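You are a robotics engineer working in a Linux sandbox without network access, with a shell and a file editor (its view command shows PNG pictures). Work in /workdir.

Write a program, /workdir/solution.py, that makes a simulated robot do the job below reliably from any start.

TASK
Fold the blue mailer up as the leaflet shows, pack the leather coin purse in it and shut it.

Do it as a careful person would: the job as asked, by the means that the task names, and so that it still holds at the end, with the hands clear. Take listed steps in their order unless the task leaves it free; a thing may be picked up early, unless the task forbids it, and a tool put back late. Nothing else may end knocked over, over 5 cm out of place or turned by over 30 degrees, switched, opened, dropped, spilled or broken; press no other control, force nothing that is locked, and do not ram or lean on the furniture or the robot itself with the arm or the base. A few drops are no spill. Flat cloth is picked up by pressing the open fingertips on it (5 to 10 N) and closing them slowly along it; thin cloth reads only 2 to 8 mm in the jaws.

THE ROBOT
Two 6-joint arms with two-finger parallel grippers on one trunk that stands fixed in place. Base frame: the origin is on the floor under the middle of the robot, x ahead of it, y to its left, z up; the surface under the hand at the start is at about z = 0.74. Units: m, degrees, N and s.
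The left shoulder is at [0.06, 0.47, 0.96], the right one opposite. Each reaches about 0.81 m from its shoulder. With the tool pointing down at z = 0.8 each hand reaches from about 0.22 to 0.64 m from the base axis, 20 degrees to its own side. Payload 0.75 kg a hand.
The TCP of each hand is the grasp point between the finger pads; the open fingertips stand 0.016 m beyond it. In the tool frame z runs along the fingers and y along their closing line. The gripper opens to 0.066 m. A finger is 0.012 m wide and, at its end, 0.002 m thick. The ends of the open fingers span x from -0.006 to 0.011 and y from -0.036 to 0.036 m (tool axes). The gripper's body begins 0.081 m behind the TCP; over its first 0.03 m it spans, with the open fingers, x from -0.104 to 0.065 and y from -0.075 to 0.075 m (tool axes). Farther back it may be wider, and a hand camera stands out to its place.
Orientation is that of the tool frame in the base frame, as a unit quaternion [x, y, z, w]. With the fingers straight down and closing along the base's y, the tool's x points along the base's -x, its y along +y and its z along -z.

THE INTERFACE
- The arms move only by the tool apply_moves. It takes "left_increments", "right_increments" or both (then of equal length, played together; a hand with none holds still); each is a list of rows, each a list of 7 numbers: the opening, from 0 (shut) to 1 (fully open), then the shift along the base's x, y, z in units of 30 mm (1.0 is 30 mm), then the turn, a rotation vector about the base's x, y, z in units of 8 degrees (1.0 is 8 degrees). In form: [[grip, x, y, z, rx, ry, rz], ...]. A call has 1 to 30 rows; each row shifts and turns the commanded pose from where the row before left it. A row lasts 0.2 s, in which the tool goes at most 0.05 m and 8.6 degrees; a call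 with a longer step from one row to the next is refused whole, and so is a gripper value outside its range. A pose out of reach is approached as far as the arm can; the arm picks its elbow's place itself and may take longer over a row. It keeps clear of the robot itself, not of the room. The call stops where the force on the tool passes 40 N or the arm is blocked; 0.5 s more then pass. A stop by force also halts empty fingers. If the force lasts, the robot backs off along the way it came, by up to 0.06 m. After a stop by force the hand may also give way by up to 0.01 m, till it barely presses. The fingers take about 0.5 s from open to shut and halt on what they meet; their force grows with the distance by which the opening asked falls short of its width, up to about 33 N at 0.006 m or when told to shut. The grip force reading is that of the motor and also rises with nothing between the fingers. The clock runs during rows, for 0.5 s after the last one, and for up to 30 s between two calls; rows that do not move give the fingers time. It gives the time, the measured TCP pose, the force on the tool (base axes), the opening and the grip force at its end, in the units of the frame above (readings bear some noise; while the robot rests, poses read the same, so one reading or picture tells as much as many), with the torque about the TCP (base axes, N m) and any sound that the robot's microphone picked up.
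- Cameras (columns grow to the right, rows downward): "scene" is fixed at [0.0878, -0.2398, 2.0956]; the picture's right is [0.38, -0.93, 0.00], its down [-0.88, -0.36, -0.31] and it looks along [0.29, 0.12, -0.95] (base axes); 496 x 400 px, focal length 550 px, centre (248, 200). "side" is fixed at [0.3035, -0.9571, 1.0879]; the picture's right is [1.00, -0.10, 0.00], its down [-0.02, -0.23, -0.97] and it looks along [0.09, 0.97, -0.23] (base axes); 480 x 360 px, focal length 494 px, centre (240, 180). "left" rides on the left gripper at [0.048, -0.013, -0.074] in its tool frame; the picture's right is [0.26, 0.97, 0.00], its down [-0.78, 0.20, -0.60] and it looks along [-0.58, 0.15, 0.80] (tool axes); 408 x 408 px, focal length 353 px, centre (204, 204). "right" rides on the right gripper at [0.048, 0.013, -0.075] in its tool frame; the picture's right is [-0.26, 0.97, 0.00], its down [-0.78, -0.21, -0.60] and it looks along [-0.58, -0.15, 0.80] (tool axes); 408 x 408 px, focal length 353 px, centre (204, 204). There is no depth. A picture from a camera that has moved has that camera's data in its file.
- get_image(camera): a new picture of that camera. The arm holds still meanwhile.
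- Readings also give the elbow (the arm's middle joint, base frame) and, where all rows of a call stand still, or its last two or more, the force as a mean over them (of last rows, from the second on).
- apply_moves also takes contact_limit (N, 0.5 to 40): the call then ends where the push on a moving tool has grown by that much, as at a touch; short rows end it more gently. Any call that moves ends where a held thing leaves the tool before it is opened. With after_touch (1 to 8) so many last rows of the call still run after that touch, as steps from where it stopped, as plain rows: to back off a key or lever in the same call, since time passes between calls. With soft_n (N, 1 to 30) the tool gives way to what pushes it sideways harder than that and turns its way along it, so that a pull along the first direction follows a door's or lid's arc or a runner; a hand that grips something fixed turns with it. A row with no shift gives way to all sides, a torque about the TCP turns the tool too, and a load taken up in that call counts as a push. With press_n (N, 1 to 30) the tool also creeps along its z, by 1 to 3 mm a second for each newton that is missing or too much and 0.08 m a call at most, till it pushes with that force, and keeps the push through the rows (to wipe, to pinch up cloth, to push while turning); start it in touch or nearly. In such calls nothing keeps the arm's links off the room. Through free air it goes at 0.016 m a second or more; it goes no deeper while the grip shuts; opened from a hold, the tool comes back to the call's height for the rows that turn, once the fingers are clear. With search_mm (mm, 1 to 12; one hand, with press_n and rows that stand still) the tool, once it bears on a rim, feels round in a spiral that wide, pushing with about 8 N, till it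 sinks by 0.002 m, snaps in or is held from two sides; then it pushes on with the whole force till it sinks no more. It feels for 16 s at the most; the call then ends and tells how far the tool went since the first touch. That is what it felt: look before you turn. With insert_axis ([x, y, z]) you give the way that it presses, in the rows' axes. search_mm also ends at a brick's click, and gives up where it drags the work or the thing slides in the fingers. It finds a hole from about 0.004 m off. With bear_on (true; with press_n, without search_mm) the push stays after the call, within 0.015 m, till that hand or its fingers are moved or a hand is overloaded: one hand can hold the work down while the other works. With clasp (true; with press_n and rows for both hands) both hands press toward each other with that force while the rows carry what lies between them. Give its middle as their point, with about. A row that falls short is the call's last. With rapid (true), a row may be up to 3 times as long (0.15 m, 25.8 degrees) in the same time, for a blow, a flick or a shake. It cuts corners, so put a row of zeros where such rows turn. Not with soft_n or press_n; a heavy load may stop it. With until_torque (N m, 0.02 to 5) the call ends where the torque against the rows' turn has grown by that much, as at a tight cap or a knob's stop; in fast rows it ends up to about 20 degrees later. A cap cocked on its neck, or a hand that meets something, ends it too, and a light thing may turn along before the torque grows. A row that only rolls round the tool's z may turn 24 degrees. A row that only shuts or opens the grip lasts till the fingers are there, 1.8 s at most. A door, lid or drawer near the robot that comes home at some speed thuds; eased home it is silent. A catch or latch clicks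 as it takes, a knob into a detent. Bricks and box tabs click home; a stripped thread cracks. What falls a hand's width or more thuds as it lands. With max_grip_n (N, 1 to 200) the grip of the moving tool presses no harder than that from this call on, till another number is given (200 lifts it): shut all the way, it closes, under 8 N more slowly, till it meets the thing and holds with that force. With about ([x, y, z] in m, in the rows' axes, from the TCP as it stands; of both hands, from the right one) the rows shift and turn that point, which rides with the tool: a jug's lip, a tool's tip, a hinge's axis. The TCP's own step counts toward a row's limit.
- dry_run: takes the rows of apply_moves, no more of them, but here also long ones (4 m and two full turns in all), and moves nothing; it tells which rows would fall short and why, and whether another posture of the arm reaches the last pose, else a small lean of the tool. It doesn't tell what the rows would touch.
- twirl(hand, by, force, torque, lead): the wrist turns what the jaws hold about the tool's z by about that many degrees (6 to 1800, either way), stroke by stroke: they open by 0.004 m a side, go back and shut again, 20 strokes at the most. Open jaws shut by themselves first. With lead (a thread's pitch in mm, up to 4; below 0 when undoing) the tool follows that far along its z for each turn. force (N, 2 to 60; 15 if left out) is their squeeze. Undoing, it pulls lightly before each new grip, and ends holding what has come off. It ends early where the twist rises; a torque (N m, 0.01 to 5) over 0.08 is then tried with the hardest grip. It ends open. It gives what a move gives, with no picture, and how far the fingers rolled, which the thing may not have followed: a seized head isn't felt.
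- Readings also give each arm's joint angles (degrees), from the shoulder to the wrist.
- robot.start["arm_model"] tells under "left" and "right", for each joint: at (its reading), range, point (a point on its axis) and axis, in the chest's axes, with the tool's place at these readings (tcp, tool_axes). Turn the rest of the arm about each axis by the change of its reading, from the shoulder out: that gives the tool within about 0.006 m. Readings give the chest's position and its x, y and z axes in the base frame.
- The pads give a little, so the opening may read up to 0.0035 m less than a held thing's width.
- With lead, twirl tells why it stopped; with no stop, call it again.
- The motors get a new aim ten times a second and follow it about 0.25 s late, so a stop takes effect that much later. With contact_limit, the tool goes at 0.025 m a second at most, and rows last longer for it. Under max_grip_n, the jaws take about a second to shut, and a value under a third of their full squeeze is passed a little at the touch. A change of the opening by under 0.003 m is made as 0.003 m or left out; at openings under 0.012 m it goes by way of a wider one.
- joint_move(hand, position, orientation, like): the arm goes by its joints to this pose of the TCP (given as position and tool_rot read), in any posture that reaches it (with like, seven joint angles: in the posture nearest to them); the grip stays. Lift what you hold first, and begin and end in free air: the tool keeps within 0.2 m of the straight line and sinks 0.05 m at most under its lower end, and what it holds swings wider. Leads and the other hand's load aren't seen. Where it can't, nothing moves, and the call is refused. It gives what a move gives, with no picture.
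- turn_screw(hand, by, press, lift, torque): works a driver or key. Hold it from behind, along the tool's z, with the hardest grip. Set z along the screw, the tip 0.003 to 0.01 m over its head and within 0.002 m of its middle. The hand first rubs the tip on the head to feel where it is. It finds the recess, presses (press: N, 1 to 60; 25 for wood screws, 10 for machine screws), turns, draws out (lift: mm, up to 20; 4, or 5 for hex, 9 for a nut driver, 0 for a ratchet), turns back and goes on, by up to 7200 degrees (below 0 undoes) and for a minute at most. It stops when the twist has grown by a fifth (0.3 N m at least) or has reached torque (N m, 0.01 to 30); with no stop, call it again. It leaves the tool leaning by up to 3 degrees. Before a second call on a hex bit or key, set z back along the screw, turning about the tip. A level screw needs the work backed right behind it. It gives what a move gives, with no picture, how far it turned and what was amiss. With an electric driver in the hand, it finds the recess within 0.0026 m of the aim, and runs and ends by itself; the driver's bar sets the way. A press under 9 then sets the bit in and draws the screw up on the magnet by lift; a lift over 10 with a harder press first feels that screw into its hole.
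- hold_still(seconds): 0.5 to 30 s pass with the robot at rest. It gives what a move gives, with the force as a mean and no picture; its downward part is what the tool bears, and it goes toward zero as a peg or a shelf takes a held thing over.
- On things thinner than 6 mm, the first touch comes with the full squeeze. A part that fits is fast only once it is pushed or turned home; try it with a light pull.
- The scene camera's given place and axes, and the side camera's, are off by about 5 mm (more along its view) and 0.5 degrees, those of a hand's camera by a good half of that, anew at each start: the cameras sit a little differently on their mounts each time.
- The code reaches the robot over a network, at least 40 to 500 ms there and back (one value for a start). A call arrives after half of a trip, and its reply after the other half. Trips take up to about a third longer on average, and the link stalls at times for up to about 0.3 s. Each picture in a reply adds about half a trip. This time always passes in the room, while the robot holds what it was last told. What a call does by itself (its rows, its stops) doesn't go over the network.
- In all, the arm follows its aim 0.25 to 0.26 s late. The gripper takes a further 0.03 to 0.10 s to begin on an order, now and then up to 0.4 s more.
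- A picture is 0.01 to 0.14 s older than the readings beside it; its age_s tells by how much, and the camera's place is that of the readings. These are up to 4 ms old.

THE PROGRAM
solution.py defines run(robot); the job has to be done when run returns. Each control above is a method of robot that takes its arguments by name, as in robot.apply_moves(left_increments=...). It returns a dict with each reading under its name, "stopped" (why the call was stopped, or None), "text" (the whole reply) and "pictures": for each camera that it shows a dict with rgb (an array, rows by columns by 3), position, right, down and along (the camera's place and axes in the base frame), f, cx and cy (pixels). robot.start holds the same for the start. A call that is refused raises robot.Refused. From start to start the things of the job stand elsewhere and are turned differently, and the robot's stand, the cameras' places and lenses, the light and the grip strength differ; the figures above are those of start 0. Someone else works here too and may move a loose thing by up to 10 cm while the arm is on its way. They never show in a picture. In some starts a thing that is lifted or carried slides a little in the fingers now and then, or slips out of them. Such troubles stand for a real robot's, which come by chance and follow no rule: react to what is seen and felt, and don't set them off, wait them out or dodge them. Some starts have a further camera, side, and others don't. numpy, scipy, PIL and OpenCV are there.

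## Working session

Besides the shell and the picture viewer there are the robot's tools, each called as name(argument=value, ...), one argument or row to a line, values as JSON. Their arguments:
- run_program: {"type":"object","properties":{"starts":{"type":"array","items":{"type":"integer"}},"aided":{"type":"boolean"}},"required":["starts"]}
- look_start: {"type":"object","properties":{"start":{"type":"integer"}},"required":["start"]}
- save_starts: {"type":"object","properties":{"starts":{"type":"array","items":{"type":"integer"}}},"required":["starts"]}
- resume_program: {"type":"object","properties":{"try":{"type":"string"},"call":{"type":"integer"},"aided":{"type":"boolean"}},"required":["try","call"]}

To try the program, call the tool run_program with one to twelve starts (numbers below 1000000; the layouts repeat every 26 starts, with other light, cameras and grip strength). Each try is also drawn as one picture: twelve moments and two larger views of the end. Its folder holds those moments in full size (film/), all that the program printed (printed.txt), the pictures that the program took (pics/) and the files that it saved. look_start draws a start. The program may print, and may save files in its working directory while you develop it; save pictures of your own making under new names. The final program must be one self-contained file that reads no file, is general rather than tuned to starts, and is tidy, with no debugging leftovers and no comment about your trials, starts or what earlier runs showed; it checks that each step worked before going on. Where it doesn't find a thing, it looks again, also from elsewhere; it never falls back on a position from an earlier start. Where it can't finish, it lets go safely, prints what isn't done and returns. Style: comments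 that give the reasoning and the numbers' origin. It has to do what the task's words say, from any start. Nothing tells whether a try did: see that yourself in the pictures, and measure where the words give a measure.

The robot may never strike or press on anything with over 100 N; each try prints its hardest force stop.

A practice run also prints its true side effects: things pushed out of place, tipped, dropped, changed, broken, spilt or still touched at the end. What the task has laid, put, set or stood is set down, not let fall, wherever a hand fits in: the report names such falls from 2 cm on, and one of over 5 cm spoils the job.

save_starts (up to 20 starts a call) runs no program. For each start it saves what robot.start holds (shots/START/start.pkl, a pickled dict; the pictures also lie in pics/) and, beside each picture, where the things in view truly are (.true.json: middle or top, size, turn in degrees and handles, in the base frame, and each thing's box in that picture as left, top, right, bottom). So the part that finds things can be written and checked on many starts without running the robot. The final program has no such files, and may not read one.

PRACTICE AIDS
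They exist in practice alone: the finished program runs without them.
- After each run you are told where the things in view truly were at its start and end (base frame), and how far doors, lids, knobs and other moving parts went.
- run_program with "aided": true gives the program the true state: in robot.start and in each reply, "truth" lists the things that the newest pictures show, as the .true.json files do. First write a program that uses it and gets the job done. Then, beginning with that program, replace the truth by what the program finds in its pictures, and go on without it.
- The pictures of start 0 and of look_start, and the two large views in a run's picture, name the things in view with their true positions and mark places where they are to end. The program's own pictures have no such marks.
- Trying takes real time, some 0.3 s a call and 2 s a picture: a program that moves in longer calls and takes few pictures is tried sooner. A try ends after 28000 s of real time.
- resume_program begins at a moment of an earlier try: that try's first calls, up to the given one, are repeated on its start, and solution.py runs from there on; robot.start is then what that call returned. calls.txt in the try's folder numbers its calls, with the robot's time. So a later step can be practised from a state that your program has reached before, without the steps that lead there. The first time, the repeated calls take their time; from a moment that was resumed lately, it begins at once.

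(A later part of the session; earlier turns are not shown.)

```bash
cd /workdir && ls && wc -l src/* && cat src/a_arm.py
```

```text
an1.py
an2.py
an3.py
an4.py
an5.py
cal0.py
d1.py
des.py
dry.py
e1.py
e10.py
e11.py
e12.py
e13.py
e14.py
e15.py
e16.py
e17.py
e18.py
e19.py
e2.py
e20.py
e21.py
e22.py
e3.py
e4.py
e5.py
e6.py
e7.py
e8.py
e9.py
fit0.py
geo0.py
go.sh
kin0.py
kp0.py
lib0.py
lib1.py
mont.py
o.sh
pics
rect0.py
runs
shots
solution.py
src
start0
t1.py
t2.py
t3.py
top.py
tr.py
v
  252 src/a_arm.py
  111 src/b_model.py
  359 src/d_steps.py
   69 src/dev.py
   33 src/dev2.py
  824 total
import re
from functools import lru_cache

import numpy as np
import cv2
from scipy.ndimage import map_coordinates
from scipy.spatial import ConvexHull
from scipy.spatial.transform import Rotation

# Lengths are in mm throughout; only the calls to the robot use metres.
HANDS = ("left", "right")
SIDE = {"left": -1, "right": 1}       # the end of the mailer that each hand is nearer to
TABLE = 740.0
PLATE = (175.0, 960.0)                # the robot keeps its hands out of x and z below these
UP = np.array([0.0, 0.0, 1.0])
TIP = np.array([5.0, 0.0, 16.0])      # middle of the shut fingertips, tool frame
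OPEN = 66.0
STIFFNESS = np.array([150.0, 280.0, 280.0, 25.0, 80.0, 25.0])   # of the joints, N m / rad
SAG = np.array([0, 0.19, 0.15, 0.7, 0.5, 0])                     # degrees per N m of gravity
FRICTION = np.array([0.18, 0.43, 0.45, 0.14, 0.26, 0.2])         # degrees by which a turning joint trails
FRICTION_PER_LOAD = np.array([0, 0.12, 0, 0, 0, 0])
JOINTS = [0, 1, 3, 4, 5, 6]           # the third of the seven readings is a dummy


class Failed(Exception):
    """A step did not go as planned."""


def unit(v):
    v = np.asarray(v, float)
    return v / np.linalg.norm(v)


def turn(rotvec):
    return cv2.Rodrigues(np.asarray(rotvec, float))[0]


def rotvec(matrix):
    return Rotation.from_matrix(matrix).as_rotvec()


def axes(z, x_hint):
    """Tool orientation with the fingers along z and the camera's side towards x_hint."""
    z = unit(z)
    x = unit(np.asarray(x_hint, float) - z * (z @ x_hint))
    return np.column_stack([x, np.cross(z, x), z])


def sind(a):
    return np.sin(np.radians(a))


def cosd(a):
    return np.cos(np.radians(a))


class Arm:
    def __init__(self, start, name):
        self.name = name
        model = start["arm_model"][name]
        chest = np.array([0.0, 0.0, start["chest position"][2]]) * 1000
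        self.q_model = np.radians(model["at"])[JOINTS]
        self.points = np.array(model["point"])[JOINTS] * 1000 + chest
        self.axes = np.array([unit(model["axis"][j]) for j in JOINTS])
        self.limits = np.radians(model["range"])[JOINTS]
        self.tool = Rotation.from_matrix(np.array(model["tool_axes"]).T).as_matrix()
        self.tip = np.array(model["tcp"]) * 1000 + chest + self.tool @ TIP
        self.offset = np.zeros(6)     # true joint angles minus the read ones
        self.read(start)
        self.forget_command()
        self.gap = OPEN

    def forward(self, q, jacobian=False):
        R, t = np.eye(3), np.zeros(3)
        points, directions = np.zeros((6, 3)), np.zeros((6, 3))
        for j in range(6):
            points[j], directions[j] = R @ self.points[j] + t, R @ self.axes[j]
            R = R @ turn(self.axes[j] * (q[j] - self.q_model[j]))
            t = points[j] - R @ self.points[j]
        p, R = R @ self.tip + t, R @ self.tool
        if jacobian:
            self.joints = points
            return p, R, np.vstack([np.cross(directions, p - points).T, directions.T])
        return p, R

    def inverse(self, p, R, q):
        scale = np.array([1, 1, 1, 200, 200, 200.0])
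        q = q.copy()
        for _ in range(60):
            p1, R1, J = self.forward(q, True)
            error = np.r_[p - p1, rotvec(R @ R1.T)] * scale
            if np.abs(error).max() < 0.01:
                break
            J = J * scale[:, None]
            step = np.linalg.solve(J.T @ J + 4 * np.eye(6), J.T @ error)
            q += step * min(1, 0.3 / np.abs(step).max())
        return q

    def solve(self, p, R):
        """True joint angles for a pose, with the wrist bent the way that keeps it off its limits."""
        bearing = np.arctan2(p[1] - self.points[0][1], p[0] - self.points[0][0])
        q = self.q_model.copy()
        q[0] += np.sign(self.axes[0][2]) * (bearing - np.arctan2(*(self.tip - self.points[0])[1::-1]))
        p0, R0 = self.forward(q)
        for t in (0.33, 0.67, 1):
            q = self.inverse(p0 + t * (p - p0), turn(t * rotvec(R @ R0.T)) @ R0, q)
        if q[4] < 0:
            q = q * (1, 1, 1, 1, -1, 1) + (0, 0, 0, np.pi, 0, np.pi)
        q[3:] = (q[3:] + np.pi) % (2 * np.pi) - np.pi
        return q

    def placed(self, q, p):
        """The joint angles that bring the fingertips to p with the wrist joints left as they are."""
        q = q.copy()
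        for _ in range(12):
            tip, _, J = self.forward(q, True)
            if np.abs(p - tip).max() < 0.05:
                break
            step = np.linalg.solve(J[:3, :3].T @ J[:3, :3] + 100 * np.eye(3), J[:3, :3].T @ (p - tip))
            q[:3] += step * min(1, 0.3 / np.abs(step).max())
        return q

    def route(self, q0, q1):
        """Poses on a straight line between two postures. The wrist joints turn evenly, so that the wrist
        neither stretches out on the way nor meets its limits."""
        p0, p1 = self.forward(q0)[0], self.forward(q1)[0]
        n = int(max(1, np.ceil(np.linalg.norm(p1 - p0) / 25), np.ceil(np.degrees(np.abs(q1 - q0).max()) / 7)))
        return [self.forward(self.placed(q0 + (q1 - q0) * t, p0 + (p1 - p0) * t)) for t in np.arange(1, n + 1) / n]

    def read(self, reply):
        R = Rotation.from_quat(reply[self.name + "_tool_rot"]).as_matrix()
        p = np.array(reply[self.name + "_position"]) * 1000 + R @ TIP
        self.q = self.inverse(p, R, np.radians(reply[self.name + "_joint angles"])[JOINTS])
        self.force = np.array(reply[self.name + "_wrist_force"])
        self.width = reply[self.name + "_width"] * 1000

    def forget_command(self):
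        self.way, self.push = np.zeros(6), np.zeros(3)
        self.guess_command()

    def guess_command(self):
        """A row that falls short leaves the command where the arm got to."""
        self.aim, self.anchor, self.exact = self.q.copy(), self.q.copy(), False
        self.command = self.forward(self.aim + self.lead())

    def pose(self):
        return self.forward(self.q + self.offset)

    def goal(self):
        return self.forward(self.aim + self.offset)

    def lead(self):
        """How far the command has to lead the joints: their sag under gravity, friction and push."""
        p, R, J = self.forward(self.aim, True)
        shoulder, elbow, wrist = self.joints[[1, 2, 4]]
        load = np.zeros(6)
        for centre, kg, n in (((shoulder + elbow) / 2, 0.8, 2), ((elbow + wrist) / 2, 0.75, 3), (wrist + 90 * R[:, 2], 0.75, 6)):
            load[:n] += (np.cross(centre - self.joints, -9.81e-3 * kg * UP) * J[3:].T).sum(1)[:n]
        drag = FRICTION + FRICTION_PER_LOAD * np.abs(load)
        return np.radians(self.way * drag - SAG * load) + J[:3].T @ self.push / 1000 / STIFFNESS

    def row(self, p, R, gap, push):
        """The row that brings the true fingertips to (p, R), pushing there with this force."""
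        self.push = push
        self.aim = self.inverse(p, R, self.aim + self.offset) - self.offset
        # Play of 0.05 degrees keeps the lead from flipping on a joint that barely moves.
        play = np.radians(0.05)
        moved = np.abs(self.aim - self.anchor) > play
        self.way[moved] = np.sign(self.aim - self.anchor)[moved]
        self.anchor = np.clip(self.anchor, self.aim - play, self.aim + play)
        p1, R1 = self.forward(self.aim + self.lead())
        p0, R0 = self.command
        shift, spin = (p1 - R1 @ TIP) - (p0 - R0 @ TIP), np.degrees(rotvec(R1 @ R0.T))
        scale = min(1, 49 / (np.linalg.norm(shift) + 1e-9), 8.5 / (np.linalg.norm(spin) + 1e-9))
        # The robot counts in 0.1 mm and 0.01 degrees; rounding here keeps both sums alike.
        shift, spin = np.round(shift * scale, 1), np.round(spin * scale, 2)
        R1 = turn(np.radians(spin)) @ R0
        self.command = (p0 - R0 @ TIP + shift + R1 @ TIP, R1)
        self.gap = gap
        return [float(v) for v in (gap / OPEN, *shift / 30, *spin / 8)]


def glide(start, end, step=20.0, degrees=7.5):
    """Evenly spaced (tip, orientation, gap, push) from start, exclusive, to end."""
    (p0, R0, _, f0), (p1, R1, gap, f1) = start, end
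    spin = rotvec(R1 @ R0.T)
    n = int(max(1, np.ceil(np.linalg.norm(p1 - p0) / step), np.ceil(np.degrees(np.linalg.norm(spin)) / degrees)))
    return [(p0 + (p1 - p0) * k / n, turn(spin * k / n) @ R0, gap, f0 + (f1 - f0) * k / n) for k in range(1, n + 1)]


class Rig:
    def __init__(self, robot):
        self.robot = robot
        self.arm = {h: Arm(robot.start, h) for h in HANDS}
        self.reply = robot.start
        self.slipped, self.clicks = False, 0

    def path(self, hand, stops, step):
        arm = self.arm[hand]
        last, rows = (*arm.goal(), arm.gap, arm.push), []
        for stop in stops:
            stop = tuple(stop) + (None,) * (4 - len(stop))
            stop = (np.asarray(stop[0], float),) + tuple(b if a is None else a for a, b in zip(stop[1:], last[1:]))
            rows += glide(last, stop, step)
            last = stop
        return rows

    def move(self, step=20.0, wait=0, grip=None, **stops):
        """Take the hands through their lists of (tip[, orientation[, gap[, push]]])."""
        paths = {h: self.path(h, s, step) for h, s in stops.items()}
        n = max(map(len, paths.values())) + wait
        done = 0
        while done < n:
            batch = range(done, min(n, done + 30))
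            args = {h + "_increments": [self.arm[h].row(*path[min(k, len(path) - 1)]) for k in batch] for h, path in paths.items()}
            if grip:
                args["max_grip_n"] = grip
            self.reply = self.robot.apply_moves(**args)
            for arm in self.arm.values():
                arm.read(self.reply)
            done = batch.stop
            self.clicks += "click" in self.reply["text"]
            stopped = self.reply["stopped"]
            if stopped:
                # A stop resets the command of both arms, so one that was holding has to press anew.
                for h, arm in self.arm.items():
                    paths.setdefault(h, [(*arm.goal(), arm.gap, arm.push)])
                    arm.forget_command()
                if "left the tool" not in stopped:
                    raise Failed("the move was " + stopped)
                # A flap that folds away between the jaws counts as a slip, too: go on from that row.
                self.slipped = True
                row = re.search(r"row (\d+)", stopped)
                done = min(n - 1, batch.start + int(row[1])) if row else batch.start
            for h in paths:
                if h + " hand out of reach" in self.reply["text"]:
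                    self.arm[h].guess_command()
                    raise Failed(f"the {h} hand could not reach")

    def jump(self, hand, p, R):
        """A move by the joints; it also tells exactly which pose the robot is commanded to."""
        arm = self.arm[hand]
        aim = arm.inverse(p, R, arm.q + arm.offset) - arm.offset
        p1, R1 = arm.forward(aim)
        position, quaternion = np.round((p1 - R1 @ TIP) / 1000, 4), Rotation.from_matrix(R1).as_quat()
        self.reply = self.robot.joint_move(hand=hand, position=position.tolist(), orientation=quaternion.tolist())
        arm.read(self.reply)
        arm.forget_command()
        arm.command, arm.exact = (position * 1000 + R1 @ TIP, R1), True

    def picture(self, camera):
        return self.robot.get_image(camera=camera)["pictures"][camera]
```

```bash
cd /workdir && cat src/b_model.py src/dev.py src/dev2.py go.sh o.sh e21.py
```

```text
# ---------------------------------------------------------------- the mailer
# Coordinates on the flat blank: u runs to the right along the base, v from its middle towards the
# lid. The outlines were measured in the hand cameras' pictures; the card is 2 mm thick.
def mirrored(half):
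    return half + [(-u, v) for u, v in half[::-1] if u]


def make_panels():
    """name: (parent, a point of the crease, direction away from the crease, outline)."""
    panels = {
        "base": (None, (0, 0), (0, 0), mirrored([(87, -51.2), (87, 51.2)])),
        "front": ("base", (0, -51.2), (0, -1), mirrored([(0, -88), (7.4, -91.2), (10.5, -98.6), (84.2, -98.6), (84.2, -51.2)])),
        "back": ("base", (0, 51.2), (0, 1), mirrored([(84.2, 51.2), (84.2, 98.6)])),
        "lid": ("back", (0, 98.6), (0, 1), mirrored([(77.1, 98.6), (77.1, 198.4)])),
        "tuck": ("lid", (0, 198.4), (0, 1), mirrored([(72, 198.4), (72, 219), (70.3, 227), (66, 234), (59, 238.7), (51, 240.3)])),
    }
    ear = [(84.2, 54.2), (126, 54.2), (130, 58), (130, 81), (105, 95.4), (84.2, 96.7)]
    wing = [(77.1, 101.3), (88, 106), (96, 113.3), (106.4, 127.8), (114.8, 143.5), (114.8, 180), (77.1, 192.5)]
    for hand, s in SIDE.items():
        for name, parent, u0, outline in (
                ("front ear", "front", 84.2, [(u, -v) for u, v in ear]),
                ("back ear", "back", 84.2, ear),
                ("wing", "lid", 77.1, wing),
                ("outer", "base", 87, [(87, -52.2), (134.6, -52.2), (134.6, 52.2), (87, 52.2)]),
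                ("top", hand + " outer", 134.6, [(134.6, -48.7), (140.2, -48.7), (140.2, 48.7), (134.6, 48.7)]),
                ("inner", hand + " top", 140.2, [(140.2, -48.4), (185.5, -45.5), (185.5, 45.5), (140.2, 48.4)])):
            panels[hand + " " + name] = (parent, (s * u0, 0), (s, 0), [(s * u, v) for u, v in outline])
    return panels


PANELS = make_panels()


def rim(panel, spacing):
    """Points along a panel's outline, in flat coordinates."""
    corners = np.array([(u, v, 0.0) for u, v in PANELS[panel][3]])
    return np.vstack([np.linspace(a, b, int(np.linalg.norm(b - a) / spacing) + 1, endpoint=False)
                      for a, b in zip(corners, np.roll(corners, -1, 0))])


def sheet(panel):
    """Points all over a panel, in flat coordinates."""
    outline = np.array(PANELS[panel][3], np.float32)
    (u0, v0), (u1, v1) = outline.min(0), outline.max(0)
    inside = [(u, v, 0.0) for u in np.arange(u0 + 4, u1, 9) for v in np.arange(v0 + 4, v1, 9)
              if cv2.pointPolygonTest(outline, (float(u), float(v)), False) > 0]
    return np.vstack([rim(panel, 5)] + inside)


SHEETS = {panel: sheet(panel) for panel in PANELS}


class Mailer:
    """Where the mailer lies and how far each crease is folded (degrees, 0 is flat)."""

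    def __init__(self, x, y, yaw):
        self.x, self.y, self.yaw = x, y, yaw
        self.fold = dict.fromkeys(list(PANELS)[1:], 0.0)

    def frame(self, panel="base", folds=None):
        """(R, t) that take a panel's flat coordinates, height from its mid-plane, into the room."""
        parent, crease, away, _ = PANELS[panel]
        if parent is None:
            return turn(UP * np.radians(self.yaw)), np.array([self.x, self.y, TABLE + 1])
        R, t = self.frame(parent, folds)
        angle = (folds or {}).get(panel, self.fold[panel])
        hinge, crease = turn(np.radians(angle) * np.array([away[1], -away[0], 0.0])), np.array([*crease, 0.0])
        return R @ hinge, t + R @ (crease - hinge @ crease)

    def at(self, u, v, height, panel="base", folds=None):
        R, t = self.frame(panel, folds)
        return t + R @ (u, v, height)

    def cloud(self, folds=None):
        frames = {panel: self.frame(panel, folds) for panel in PANELS}
        return np.vstack([SHEETS[panel] @ R.T + t for panel, (R, t) in frames.items()])


# ---------------------------------------------------------------- the hand's shape
def block(*spans):
    return np.array(np.meshgrid(*spans), float).reshape(3, -1).T


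@lru_cache(None)
def hand_parts(gap):
    """(corners, face equations) of convex pieces that cover the hand, from its fingertips in tool axes."""
    finger = np.array([(0, 0, 16), (10, 0, 16), (0, 2, 16), (10, 2, 16), (-28, 5, -50), (20, 4, -29), (-28, 33, -50),
                       (20, 23, -29), (-25, 5, -70), (20, 5, -70), (-25, 42, -70), (20, 42, -70)]) + (0, gap / 2, 0)
    parts = [finger, finger * (1, -1, 1),
             block((-30, 25), (-75, 75), (-111, -70)),      # the fingers' rail
             block((-104, -25), (-23, 23), (-135, -81)),    # a bracket on the far side
             block((25, 65), (-28, 28), (-111, -66)),       # the camera
             block((-45, 45), (-35, 35), (-200, -111))]     # motor and wrist
    return [(part - TIP, ConvexHull(part - TIP).equations) for part in parts]


def hand_cloud(p, R, gap):
    points = [(part[:, None] * t + part * (1 - t)).reshape(-1, 3) for part, _ in hand_parts(round(gap)) for t in (0.2, 0.5)]
    return np.unique(np.vstack(points).round(), axis=0) @ R.T + p


def clearance(cloud, p, R, gap):
    """How far the hand is from the cloud, the table and the robot's own base plate."""
    parts = hand_parts(round(gap))
    local = (cloud - p) @ R
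    local = local[(np.abs(local - (-25, 0, -95)) < (125, 110, 135)).all(1)]
    room = [(local @ faces[:, :3].T + faces[:, 3]).max(1).min(initial=25.0) - 1 for _, faces in parts]
    corners = np.vstack([part for part, _ in parts]) @ R.T + p
    return min(*room, corners[:, 2].min() - TABLE, np.maximum(corners[:, 0] - PLATE[0], corners[:, 2] - PLATE[1]).min())


# ---------------- development only
import pickle, os, sys
np.set_printoptions(suppress=True, linewidth=200, precision=1)
RESUME = None
def short(n):
    n = n.replace('blue mailer ', '').replace('lid wing', 'wing').replace('wall top', 'top').replace(' wall', '').replace(' flap', '')
    return {'blue mailer': 'base', 'leather coin purse': 'purse'}.get(n, n)
def load_log(name):
    L = []
    with open(f'/workdir/runs/{name}/log.pkl', 'rb') as f:
        while True:
            try: L.append(pickle.load(f))
            except EOFError: return L
class Spy:
    def __init__(s, robot):
        s.robot = robot; s.start = robot.start; s.Refused = robot.Refused; s.n = 0; s.ex = None; s.truth = {}; s.fresh = []
        s.out = open('out.txt', 'w'); s.f = open('log.pkl', 'wb'); s.state = None
        if RESUME:
            s.state = pickle.load(open(f'/workdir/runs/{RESUME[0]}/state{RESUME[1]}.pkl', 'rb')); s.n = RESUME[1]
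            s.start = s.state['start']; s.truth = s.state['truth']
        pickle.dump(s.start, s.f); s.see(robot.start)
    def see(s, r):
        for t in r.get('truth', []): s.truth[short(t['name'])] = t
        if 'truth' in r: s.fresh = [short(t['name']) for t in r['truth']]
    def __getattr__(s, name):
        def f(**kw):
            try: r = getattr(s.robot, name)(**kw)
            except s.robot.Refused as e: r = dict(refused=str(e))
            s.n += 1
            if 'rig' in s.__dict__: r['arms'] = {h: (a.aim.copy(), a.way.copy(), a.push.copy(), a.lead()) for h, a in s.rig.arm.items()}
            pickle.dump((s.n, name, kw, r), s.f); s.f.flush()
            if 'refused' in r: s.say('REFUSED', name, r['refused'][:200]); raise s.robot.Refused(r['refused'])
            s.see(r)
            if name != 'get_image':
                ex = [l for l in r['text'].split('\n') if l and not l.startswith(('left_', 'right_', 'time_s', 'chest', 'stops so far', 'every row')) and 'joints allow a turn' not in l]
                if ex and ex != s.ex: s.say('TEXT', str(ex)[:200])
                s.ex = ex
            return r
        return f
    def say(s, *a): print(s.n, *a, file=s.out, flush=True)
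    def angles(s):
        ab = lambda n: ''.join(w[0] for w in n.split()).upper() if ' ' in n else n
        return ' '.join(f"{ab(n)}={t['now']:.0f}{'' if n in s.fresh else '?'}" for n, t in sorted(s.truth.items()) if 'now' in t and abs(t['now']) >= 2)
    def mailer(s, old=None):
        b = s.truth['base']; m = Mailer(b['centre'][0] * 1000, b['centre'][1] * 1000, b['yaw'])
        if old and 'base' not in s.fresh: m.x, m.y, m.yaw = old.x, old.y, old.yaw
        for n in m.fold:
            if n in s.truth: m.fold[n] = s.truth[n]['now']
        N = [n for n in m.fold if n in s.fresh]
        def chain(n): return [] if n == 'base' else chain(PANELS[n][0]) + [n]
        H = sorted({a for n in N for a in chain(n) if a not in s.fresh})
        x0 = np.array([m.x, m.y, m.yaw] + [m.fold[n] for n in H], float)
        def res(x):
            m.x, m.y, m.yaw = x[:3]; m.fold.update(zip(H, x[3:])); r = list(0.03 * (x - x0))
            for n in N:
                u, v = PANELS[n][1]; v = v or {'front ear': -74.9, 'back ear': 74.9, 'wing': 148.5}.get(n.split(' ', 1)[-1], 0)
                r += list(m.at(u, v, 0, n) - np.array(s.truth[n]['pivot']) * 1000)
                if 'inner' in n: r += list(m.at(np.sign(u) * 163, 0, 0, n) - np.array(s.truth[n]['centre']) * 1000)
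            return np.array(r)
        if len(N) >= 4 and not b.get('tilt', 0) > 3:
            x = x0.copy()
            for _ in range(6):
                r = res(x); x = x - np.linalg.lstsq(np.array([(res(x + e * .01) - r) / .01 for e in np.eye(len(x))]).T, r, rcond=None)[0]
            res(x)
            for n in H:
                if n in s.truth: s.truth[n] = dict(s.truth[n], now=m.fold[n])
        return m
class X(Job):
    """aided job"""
    def __init__(s, robot):
        s.sp = Spy(robot); s.rig = Rig(s.sp); s.sp.rig = s.rig; s.m = None; s.arm = s.rig.arm
        s.arm['left'].offset = np.radians([0.38, -0.23, 0.09, -0.71, -0.19, -1.85]); s.arm['right'].offset = np.radians([-0.79, 0.86, -1.64, 1.99, 1.82, -0.34])
        if s.sp.state:
            for h in HANDS: s.arm[h].__dict__.update(s.sp.state['arm'][h])
            s.m = s.sp.state['m']; m = Mailer(0, 0, 0); m.__dict__.update(s.m); s.m = m
        else:
            for h in HANDS: s.rig.jump(h, *s.arm[h].pose())
        s.look()
    def look(s, *a, **k):
        s.m = s.sp.mailer(s.m)
    def mark(s, tag, pics=('scene',)):
        for c in pics: s.rig.picture(c)
        s.look(); s.sp.say('=====', tag, s.sp.angles(), 'box %.1f %.1f %.1f' % (s.m.x, s.m.y, s.m.yaw))
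        s.save()
    def save(s):
        pickle.dump(dict(start=s.sp.start, truth=s.sp.truth, arm={h: s.arm[h].__dict__ for h in HANDS}, m=s.m.__dict__), open(f'state{s.sp.n}.pkl', 'wb'))
    def note(s, tag, h=None):
        s.save(); m = s.sp.mailer(s.m); txt = ''
        if h:
            a = s.arm[h]; B = s.m.frame()[0]
            txt = f"{h[0]} at {B.T @ (a.pose()[0] - s.m.at(0, 0, -1))} err {B.T @ (a.pose()[0] - a.goal()[0])} F {np.round(B.T @ a.force)} w{a.width:.1f}"
        s.sp.say(tag, txt, s.sp.angles(), '| %.0f %.0f %.1f' % (m.x, m.y, m.yaw), s.sp.truth['base'].get('tilt') or '')
    def find_purse(s):
        t = s.sp.truth['purse']; return np.array(t['centre'][:2]) * 1000, t['yaw']

def run(robot):
    j = X(robot)
    try: steps(j)
    except Failed as e:
        j.sp.say('FAILED', e); j.rig.picture('scene'); j.rig.picture('side')
cat src/a_arm.py src/b_model.py src/d_steps.py src/dev.py src/dev2.py $1 > solution.py
cat $(ls -d /workdir/runs/* | tail -1)/out.txt
RESUME=('050_start20',223)
def steps(j):
    j.rig.picture('scene');j.look();j.look()
    j.side('right');j.sp.say(j.lock('right'));j.release_front('left');j.home();j.mark('side right',('scene','side'))
```

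```bash
cd /workdir && cat src/d_steps.py
```

```text
# ---------------------------------------------------------------- the job
OTHER = {"left": "right", "right": "left"}


def leaning(yaw, hand, lean, towards=0.0, roll=0.0):
    """The hand leans from upright towards its own side (0) or the robot (90). Unrolled, its camera is
    on the low side; rolled by 90 it faces the robot and the fingers close along the lean."""
    s = SIDE[hand]
    d = np.array([s * cosd(towards), -sind(towards), 0])
    R = axes(-sind(lean) * d - cosd(lean) * UP, cosd(lean) * d - sind(lean) * UP)
    return turn(UP * np.radians(yaw)) @ R @ turn(UP * np.radians(s * roll))


class Job:
    def at(self, hand, u, v, z):
        """A point by the mailer: u towards this hand's side, z above the table."""
        return self.m.at(SIDE[hand] * u, v, z - 1)

    def tilt(self, hand, lean, towards=0.0, roll=0.0):
        return leaning(self.m.yaw, hand, lean, towards, roll)

    def obstacles(self, hand):
        other = self.arm[OTHER[hand]]
        return np.vstack([self.m.cloud(), hand_cloud(*other.goal(), other.gap)])

    def plan(self, hand, p, R, gap):
        """The shortest of some ways to a pose on which the hand keeps clear of everything."""
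        arm, cloud = self.arm[hand], self.obstacles(hand)
        q0, q1 = arm.aim + arm.offset, arm.solve(p, R)
        p0, R0 = arm.goal()
        outward = self.m.frame()[0][:, 0] * SIDE[hand]
        def escapes(q, tip, R):
            shifts = (-50 * R[:, 2], 60 * UP, -100 * R[:, 2], 130 * UP, 90 * outward + 40 * UP, 150 * outward + 80 * UP)
            return [(0, q)] + [(np.linalg.norm(d), arm.placed(q, tip + d)) for d in shifts]
        def leg(a, b, width):
            poses = arm.route(a, b) if a is not b else []
            return [(*pose, width) for pose in poses]
        def room(stops, at_end):
            """Near its ends a way may be as tight as those ends are."""
            return min((clearance(cloud, *stop) - min(10, *(c + 0.15 * np.linalg.norm(stop[0] - tip) - 1 for tip, c in at_end))
                        for stop in stops), default=0)
        at_end = [(p0, clearance(cloud, p0, R0, arm.gap)), (p, clearance(cloud, p, R, gap))]
        outs = [(cost, q, leg(q0, q, arm.gap)) for cost, q in escapes(q0, p0, R0)]
        ins = [(cost, q, leg(q, q1, gap)) for cost, q in escapes(q1, p, R)]
        outs, ins = ([way for way in ways if room(way[2], at_end) >= 0] for ways in (outs, ins))
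        best = (-np.inf, None)
        for out, into in sorted(((a, b) for a in outs for b in ins), key=lambda pair: pair[0][0] + pair[1][0]):
            middle = leg(out[1], into[1], gap)
            best = max(best, (room(middle, at_end), out[2] + middle + into[2]), key=lambda way: way[0])
            if best[0] >= 0:
                break
        if best[0] < -6:
            raise Failed(f"no free way for the {hand} hand")
        return best[1]

    def go(self, **goals):
        self.rig.move(step=40, **{hand: self.plan(hand, *goal) for hand, goal in goals.items()})

    def home(self, *hands):
        self.go(**{h: (np.array([370.0, -SIDE[h] * 250, TABLE + 150]), leaning(-90, h, 8), OPEN) for h in hands or HANDS})
        for h in hands or HANDS:
            if not self.arm[h].exact:
                self.rig.jump(h, *self.arm[h].goal())

    def rise(self, hand, *by):
        arm = self.arm[hand]
        arm.push = np.zeros(3)
        p = arm.goal()[0]
        self.rig.move(**{hand: [(p + self.m.frame()[0] @ (SIDE[hand] * u, v, z),) for u, v, z in by]})

    def hold(self, hand, u, v, R, force=24):
        """Pin the card to the table with the shut fingertips."""
        self.go(**{hand: (self.at(hand, u, v, 20), R, 0)})
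        self.rig.move(step=4, **{hand: [(self.at(hand, u, v, 1),)]})
        self.arm[hand].push = -force * UP
        self.rig.move(**{hand: [self.arm[hand].goal()]})
        self.note("hold", hand)

    def slide(self, x, y, yaw, u, v):
        """Drag the blank with a fingertip of each hand on it."""
        start = np.array([self.m.x, self.m.y, self.m.yaw])
        R = {h: self.tilt(h, 8, 0, 90) for h in HANDS}
        self.go(**{h: (self.at(h, u, v, 70), R[h], 0) for h in HANDS})
        self.rig.move(**{h: [(self.at(h, u, v, 12),)] for h in HANDS})
        self.rig.move(step=3, **{h: [(self.at(h, u, v, 1),)] for h in HANDS})
        stops = {h: [] for h in HANDS}
        for t in np.linspace(0, 1, 6):
            m = Mailer(*(start + t * ((x, y, yaw) - start)))
            for h in HANDS:
                stops[h].append((m.at(SIDE[h] * u, v, 0), leaning(m.yaw, h, 8, 0, 90)))
        for h in HANDS:
            self.arm[h].push = -7 * UP + 3.5 * unit(stops[h][-1][0] - stops[h][0][0])
        self.rig.move(step=10, **stops)
        for h in HANDS:
            self.note("slid", h)
            self.arm[h].push = np.zeros(3)
        self.rig.move(**{h: [self.arm[h].goal(), (self.arm[h].goal()[0] + 60 * UP,)] for h in HANDS})

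    def park_purse(self):
        (x, y), yaw = self.find_purse()
        yaw = (yaw + 90 + 90) % 180 - 90 - 90
        R = axes(-UP, (cosd(yaw), sind(yaw), 0))
        rig = self.rig
        self.go(right=(np.array([x, y, TABLE + 70]), R, OPEN))
        rig.move(step=10, right=[((x, y, TABLE + 9),)])
        rig.move(wait=5, right=[((x, y, TABLE + 9), R, 44)])
        self.note("purse", "right")
        R = axes(-UP, (0, -1, 0))
        rig.move(right=[((x, y, TABLE + 15),), ((500, -340, TABLE + 15), R), ((500, -340, TABLE + 9),)])
        rig.move(wait=2, right=[((500, -340, TABLE + 9), R, OPEN)])
        rig.move(right=[((500, -340, TABLE + 70),)])

    def peel(self, hand, hinge, panel, edge, inward, lean_to, lean, top, bends={}):
        """Raise a flap that lies flat, by friction: a pad is pressed against its edge and takes it up."""
        rig, arm, m = self.rig, self.arm[hand], self.m
        flat_inward = unit((*inward, 0))
        inward = m.frame()[0] @ flat_inward
        R, corner = self.scoop(inward, lean_to, lean, 5, OPEN)
        outside = m.at(*edge, -1, panel) - 5 * inward - corner
        self.go(**{hand: (outside + 25 * UP, R, OPEN)})
        rig.move(step=8, **{hand: [(outside + 8 * UP,)]})
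        rig.move(step=3, **{hand: [(outside - 3 * UP,)]})
        sink = (arm.pose()[0] - outside)[2] * UP
        def stop(angle, off=0.0):
            folds = {hinge: angle, **{name: m.fold[name] + min(angle, most) for name, most in bends.items()}}
            radial = m.frame(panel, folds)[0] @ flat_inward
            return m.at(*edge, -1, panel, folds) + (1.6 - off) * radial + sink - corner, R, OPEN, (0 if off else 5) * radial
        rig.move(step=3, **{hand: [(stop(0)[0], R, OPEN, 5 * inward - down * UP) for down in (10, 10, 8, 6, 4)]})
        self.note("engaged", hand)
        rig.move(step=5, **{hand: [stop(a) for a in [0.5, 1, 2, *np.arange(3, top + 1, 1.5)]]})
        self.note("peeled", hand)
        rig.move(**{hand: [stop(0.6 * top), stop(0.4 * top, 8)]})
        self.rise(hand, (0, 0, 25))

    def scoop(self, inward, lean_to, lean, roll, gap):
        """A hand whose outer pad faces inward, tipped up by roll, and where that pad's lowest corner is."""
        along = np.cross(inward, UP)
        R = turn(np.radians(roll) * along)
        along = along * np.sign(along @ self.m.frame()[0] @ (*lean_to, 0))
        R = R @ axes(-sind(lean) * along - cosd(lean) * UP, along)
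        return R, 5 * R[:, 0] + (-gap / 2 if gap else 2) * R[:, 1] * np.sign(R[:, 1] @ inward)

    def fold(self, hand, hinge, panel, edge, lean_to, lean, top, overlap, gap=OPEN, dwell=0, bends={}, load=0, late_roll=0):
        """Fold a flap whose edge is already off the table, with a pad that reaches under that edge."""
        rig, m = self.rig, self.m
        rest = m.fold[hinge]
        inward = -m.frame()[0] @ (*PANELS[hinge][2], 0)
        overlap = min(overlap, m.at(*edge, -1, panel)[2] - TABLE - 1)
        def stop(angle, off=0.0):
            folds = {hinge: angle, **{name: m.fold[name] + np.clip(angle - rest, 0, most) for name, most in bends.items()}}
            frame = m.frame(panel, folds)[0]
            slope = sum(folds.values())
            roll = np.interp(slope, (50, 80), (20, late_roll))
            R, corner = self.scoop(inward, lean_to, lean, roll, gap)
            down = max(slope, 90 - roll + (0 if gap else np.degrees(np.arctan(0.47 / cosd(lean)))))
            tip = m.at(*edge, -1, panel, folds) + overlap * (cosd(down) * inward - sind(down) * UP)
            push = 0 if off else load * np.clip((angle - rest) / 12, 0, 1)
            return tip + (0.7 - off) * inward - corner, R, gap, push * unit(frame[:, 2] + 0.5 * cosd(min(slope, 90)) * inward)
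        # One straight approach, 5 mm clear of the edge, lets no joint turn back just before the touch.
        under, R = stop(rest)[:2]
        beside = m.at(*edge, -1, panel) - 5 * inward - self.scoop(inward, lean_to, lean, 20, gap)[1]
        if not gap:
            under, beside = stop(rest, 6)[0], stop(rest, 6)[0] + overlap * UP
        self.go(**{hand: (beside + 15 * unit(beside - under), R, gap)})
        rig.move(step=5, **{hand: [(under,)]})
        self.note("under", hand)
        rig.move(step=12, **{hand: [stop(a) for a in np.arange(rest + 3, top, 4)] + [stop(top)]})
        self.note("folded", hand)
        if dwell:
            rig.robot.hold_still(seconds=dwell)
            self.note("folded", hand)
        back = max(rest, 0.62 * (top - 13))
        rig.move(**{hand: [stop(a, 1) for a in np.linspace(top - 5, back, 5)] + [stop(back, 5)]})
        p, R = self.arm[hand].goal()
        rig.move(**{hand: [(p - (overlap + 25) * R[:, 2],)]})

    def on_lid(self, folds=None, gap=0, back=0.0):
        """The left hand's pinch on the lid, across the left wing."""
        frame = self.m.frame("lid", folds)[0]
        R = axes(frame @ (sind(65), -cosd(65), 0), frame[:, 0])
        return self.m.at(-66, 158, 0, "lid", folds) - back * R[:, 2], R, gap

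    def pinch_lid(self):
        self.go(left=self.on_lid(gap=40, back=70))
        self.rig.move(wait=1, left=[self.on_lid(gap=40)])
        self.rig.move(wait=4, left=[self.on_lid()])
        self.note("pinched", "left")

    def back_wall(self):
        self.hold("right", -40, -20, self.tilt("right", 42))
        for attempt in range(5):
            if self.m.at(-80, 191, -1, "left wing")[2] < TABLE + 7:
                self.peel("left", "back", "left wing", (-88, 188.9), (0.315, -0.949), (-1, 0), 30, 24, {"lid": 13})
            else:
                self.fold("left", "back", "left wing", (-83, 191.5), (-1, 0), 40, 70, 12, dwell=3, bends={"lid": 16})
            self.look()
            self.note("rest")
            if self.m.fold["back"] + self.m.fold["lid"] > 25:
                break
        self.rise("right", (0, 0, 30))
        self.look()
        self.hold("right", 119, -8, self.tilt("right", 46))
        self.look()
        self.fold("left", "back", "left wing", (-72, 191.5), (-1, 0), 40, 142, 26, gap=0, dwell=20, bends={"lid": 12}, late_roll=20)
        self.rise("right", (0, 0, 20))
        self.home()

    def crease_front(self):
        """Pin the front wall and tip the rest of the box up by the lid: the wall's edge then stays off the table."""
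        rig = self.rig
        self.hold("right", 18, -76, self.tilt("right", 42, 0, -90))
        self.look()
        self.pinch_lid()
        lid = self.m.fold["lid"]
        if lid > 4:
            rig.move(wait=8, left=[self.on_lid({"lid": -0.7 * lid - 14})])
            self.note("straight", "left")
            self.m.fold["lid"] = 0
            rig.move(left=[self.on_lid()])
        p, R, _ = self.on_lid()
        pivot, axis = self.m.at(0, -51.2, 0), self.m.frame()[0][:, 0]
        def stop(angle):
            tip = turn(np.radians(angle) * axis)
            return pivot + tip @ (p - pivot), tip @ R
        rig.move(step=10, wait=10, left=[stop(a) for a in np.linspace(4, 40, 10)])
        self.note("tipped", "left")
        rig.move(step=10, left=[stop(a) for a in np.linspace(35, 18, 4)])
        self.rise("right", (0, 0, 25), (60, 0, 20))
        rig.move(step=10, left=[stop(a) for a in np.linspace(15, 0, 4)])
        rig.move(wait=3, left=[self.on_lid(gap=40)])
        rig.move(left=[self.on_lid(gap=40, back=70)])
        self.look()
        self.note("creased")

    def front_wall(self):
        self.hold("right", 20, -11, self.tilt("right", 42, 0, -90))
        self.look()
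        self.fold("left", "front", "front", (-38, -98.6), (-1, 0), 15, 76, 9, gap=40, dwell=3, load=4, late_roll=12)
        self.rise("right", (0, 0, 20))
        self.look()
        self.note("rest")
        self.hold("right", 115, 5, self.tilt("right", 44))
        self.look()
        self.fold("left", "front", "front", (-30, -98.6), (-1, 0), 15, 140, 9, gap=0, dwell=20, load=4, late_roll=15)
        self.rise("right", (0, 0, 20))
        self.home()

    def ear(self, hand, wall, top=150):
        """One finger sweeps the ear round, low down, so that the wall hardly leans. From square on the
        other finger backs the wall up and the jaws squeeze the ear towards it."""
        m, rig, s, panel = self.m, self.rig, SIDE[hand], f"{hand} {wall} ear"
        behind = 1 if wall == "back" else -1
        B = m.frame()[0]
        def stop(angle, off=0.0):
            radius, z, lean = (np.interp(angle, (70, 150), ends) for ends in ((27, 20), (10, 24), (50, 62)))
            folds = {panel: angle, wall: np.interp(angle, (60, 95), (m.fold[wall], min(90, m.fold[wall] + 5)))}
            pad = m.at(s * (84.2 + radius), behind * (50.2 + z), -1 - off, panel, folds) + 3 * s * sind(min(angle, 90)) * B[:, 0]
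            gap = 44 if angle < 88 else max(12, 2.2 + radius * sind(angle) + np.interp(angle, (112, 135), (8, 0)))
            return pad + behind * gap / 2 * B[:, 1], self.tilt(hand, lean), gap
        rest = m.fold[panel]
        first, R, gap = stop(rest, 18 * cosd(min(rest, 60)))
        self.go(**{hand: (first - 25 * R[:, 2], R, gap)})
        rig.move(step=8, **{hand: [(first,)] + [stop(a) for a in np.arange(rest, 86, 10)]})
        self.note("swept", hand)
        rig.move(step=8, wait=1, **{hand: [stop(a) for a in (90, 90, 105, 120, 135, top)]})
        self.note("squeezed", hand)
        rig.robot.hold_still(seconds=10)
        self.note("squeezed", hand)
        rig.move(**{hand: [stop(a) for a in (135, 120, 105, 90, 87)] + [stop(85, 12)]})
        p, R = self.arm[hand].goal()
        rig.move(**{hand: [(p - 30 * R[:, 2],)]})
        self.note("rest")

    def on_front(self, hand, gap=0, back=0.0):
        R = self.tilt(hand, 46)
        return self.at(hand, 31, -51.2, 29) - back * R[:, 2], R, gap

    def pinch_front(self, hand, force=12):
        """Hold the box by its front wall and press it to the table."""
        self.go(**{hand: self.on_front(hand, 36, 55)})
        self.rig.move(wait=1, **{hand: [self.on_front(hand, 36)]})
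        self.rig.move(wait=4, **{hand: [self.on_front(hand)]})
        self.rig.move(**{hand: [(*self.on_front(hand), -force * UP)]})
        self.note("pinched", hand)

    def release_front(self, hand):
        p, R = self.arm[hand].goal()
        self.rig.move(wait=3, **{hand: [(p, R, 0, np.zeros(3)), (p, R, 36)]})
        self.rig.move(**{hand: [(p - 55 * R[:, 2],)]})

    def ears(self, hand):
        other = OTHER[hand]
        self.pinch_front(other)
        for wall in ("front", "back"):
            self.look()
            self.ear(hand, wall)
        self.release_front(other)
        self.home()

    def side(self, hand):
        """Raise a side wall, roll its inner wall over the ears and pinch the tab into its slot."""
        rig, s = self.rig, SIDE[hand]
        outer, top, inner = (f"{hand} {name}" for name in ("outer", "top", "inner"))
        self.pinch_front(OTHER[hand])
        for attempt in range(4):
            self.look()
            edge = self.m.at(s * 185.5, -18, -1, inner)
            self.note("edge %.0f" % (edge[2] - TABLE))
            if edge[2] > TABLE + 6:
                break
            self.peel(hand, outer, inner, (s * 185.5, -18), (-s, 0), (0, 1), 0, 22, {top: 22, inner: 22})
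        u0, z0 = s * (edge - self.m.at(0, 0, 0)) @ self.m.frame()[0][:, 0], edge[2] - TABLE
        def stop(finger, u, z, lean, gap):
            """The outer (1) or inner (-1) fingertip at (u, z)."""
            half = finger * gap / 2
            return self.at(hand, u - half * cosd(lean), -18, z + half * sind(lean)), self.tilt(hand, lean, 0, -90), gap
        low = max(1, z0 - 14)
        self.go(**{hand: stop(1, u0 + 10, z0 + 14, 20, 50)})
        rig.move(step=5, **{hand: [stop(1, u0 + 0.7 - 0.36 * (z0 - low), low, 20, 50)]})
        self.note("under", hand)
        rig.move(step=8, wait=10, **{hand: [stop(1, u, z, 20, 50) for u, z in ((174, 14), (162, 31), (145, 46), (122, 58), (95, 63), (72, 62))
                                            if z > low + 5]})
        self.note("up", hand)
        rig.move(**{hand: [stop(1, 120, 70, 20, 50), stop(1, 145, 110, 15, 46), stop(-1, 150, 110, 15, 46), stop(-1, 150, 64, 18, 46)]})
        self.note("behind", hand)
        def straddle(u, z, outer_z):
            return stop(-1, u, z, np.degrees(np.arctan2(z - outer_z, 86.5 - u)), np.hypot(z - outer_z, 86.5 - u))
        rig.move(step=10, **{hand: [stop(-1, 100, 66, 24, 46), straddle(48, 61, 39)]})
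        self.note("over", hand)
        for part in (((47, 50, 35),), ((49, 40, 30), (54, 30, 25)), ((61, 24, 23),)):
            rig.move(step=5, **{hand: [straddle(*p) for p in part]})
            self.note("down", hand)

    def lock(self, hand):
        """Pinch the rolled wall low down, let the light grip slide down to draw the tab into the slot's mouth,
        and press on the wall's top till the tab clicks home."""
        rig, clicks = self.rig, self.rig.clicks
        R = self.tilt(hand, 0, 0, -90)
        def stop(u, z, gap, down=0):
            return self.at(hand, u, -14, z), R, gap, -down * UP
        rig.move(step=5, **{hand: [stop(77, 15, 21)]})
        self.note("low", hand)
        rig.move(wait=3, **{hand: [stop(83, 15, 0)]})
        self.note("pinched", hand)
        rig.move(wait=2, grip=7, **{hand: [stop(83, 15, 0)]})
        self.note("light", hand)
        rig.move(step=3, wait=2, **{hand: [stop(83, 4, 0, 16)]})
        self.note("slid", hand)
        rig.move(wait=2, grip=200, **{hand: [stop(83, 6, 0), stop(83, 6, 22)]})
        self.note("open", hand)
        rig.move(wait=1, **{hand: [stop(83, 66, 22), stop(82.5, 66, 3)]})
        self.note("over", hand)
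        rig.move(step=3, wait=3, **{hand: [stop(82.5, 50, 3), stop(82.5, 49, 3, 18)]})
        self.note("pressed", hand)
        rig.move(**{hand: [stop(82.5, 75, 3)]})
        self.note("off", hand)
        return rig.clicks > clicks
```

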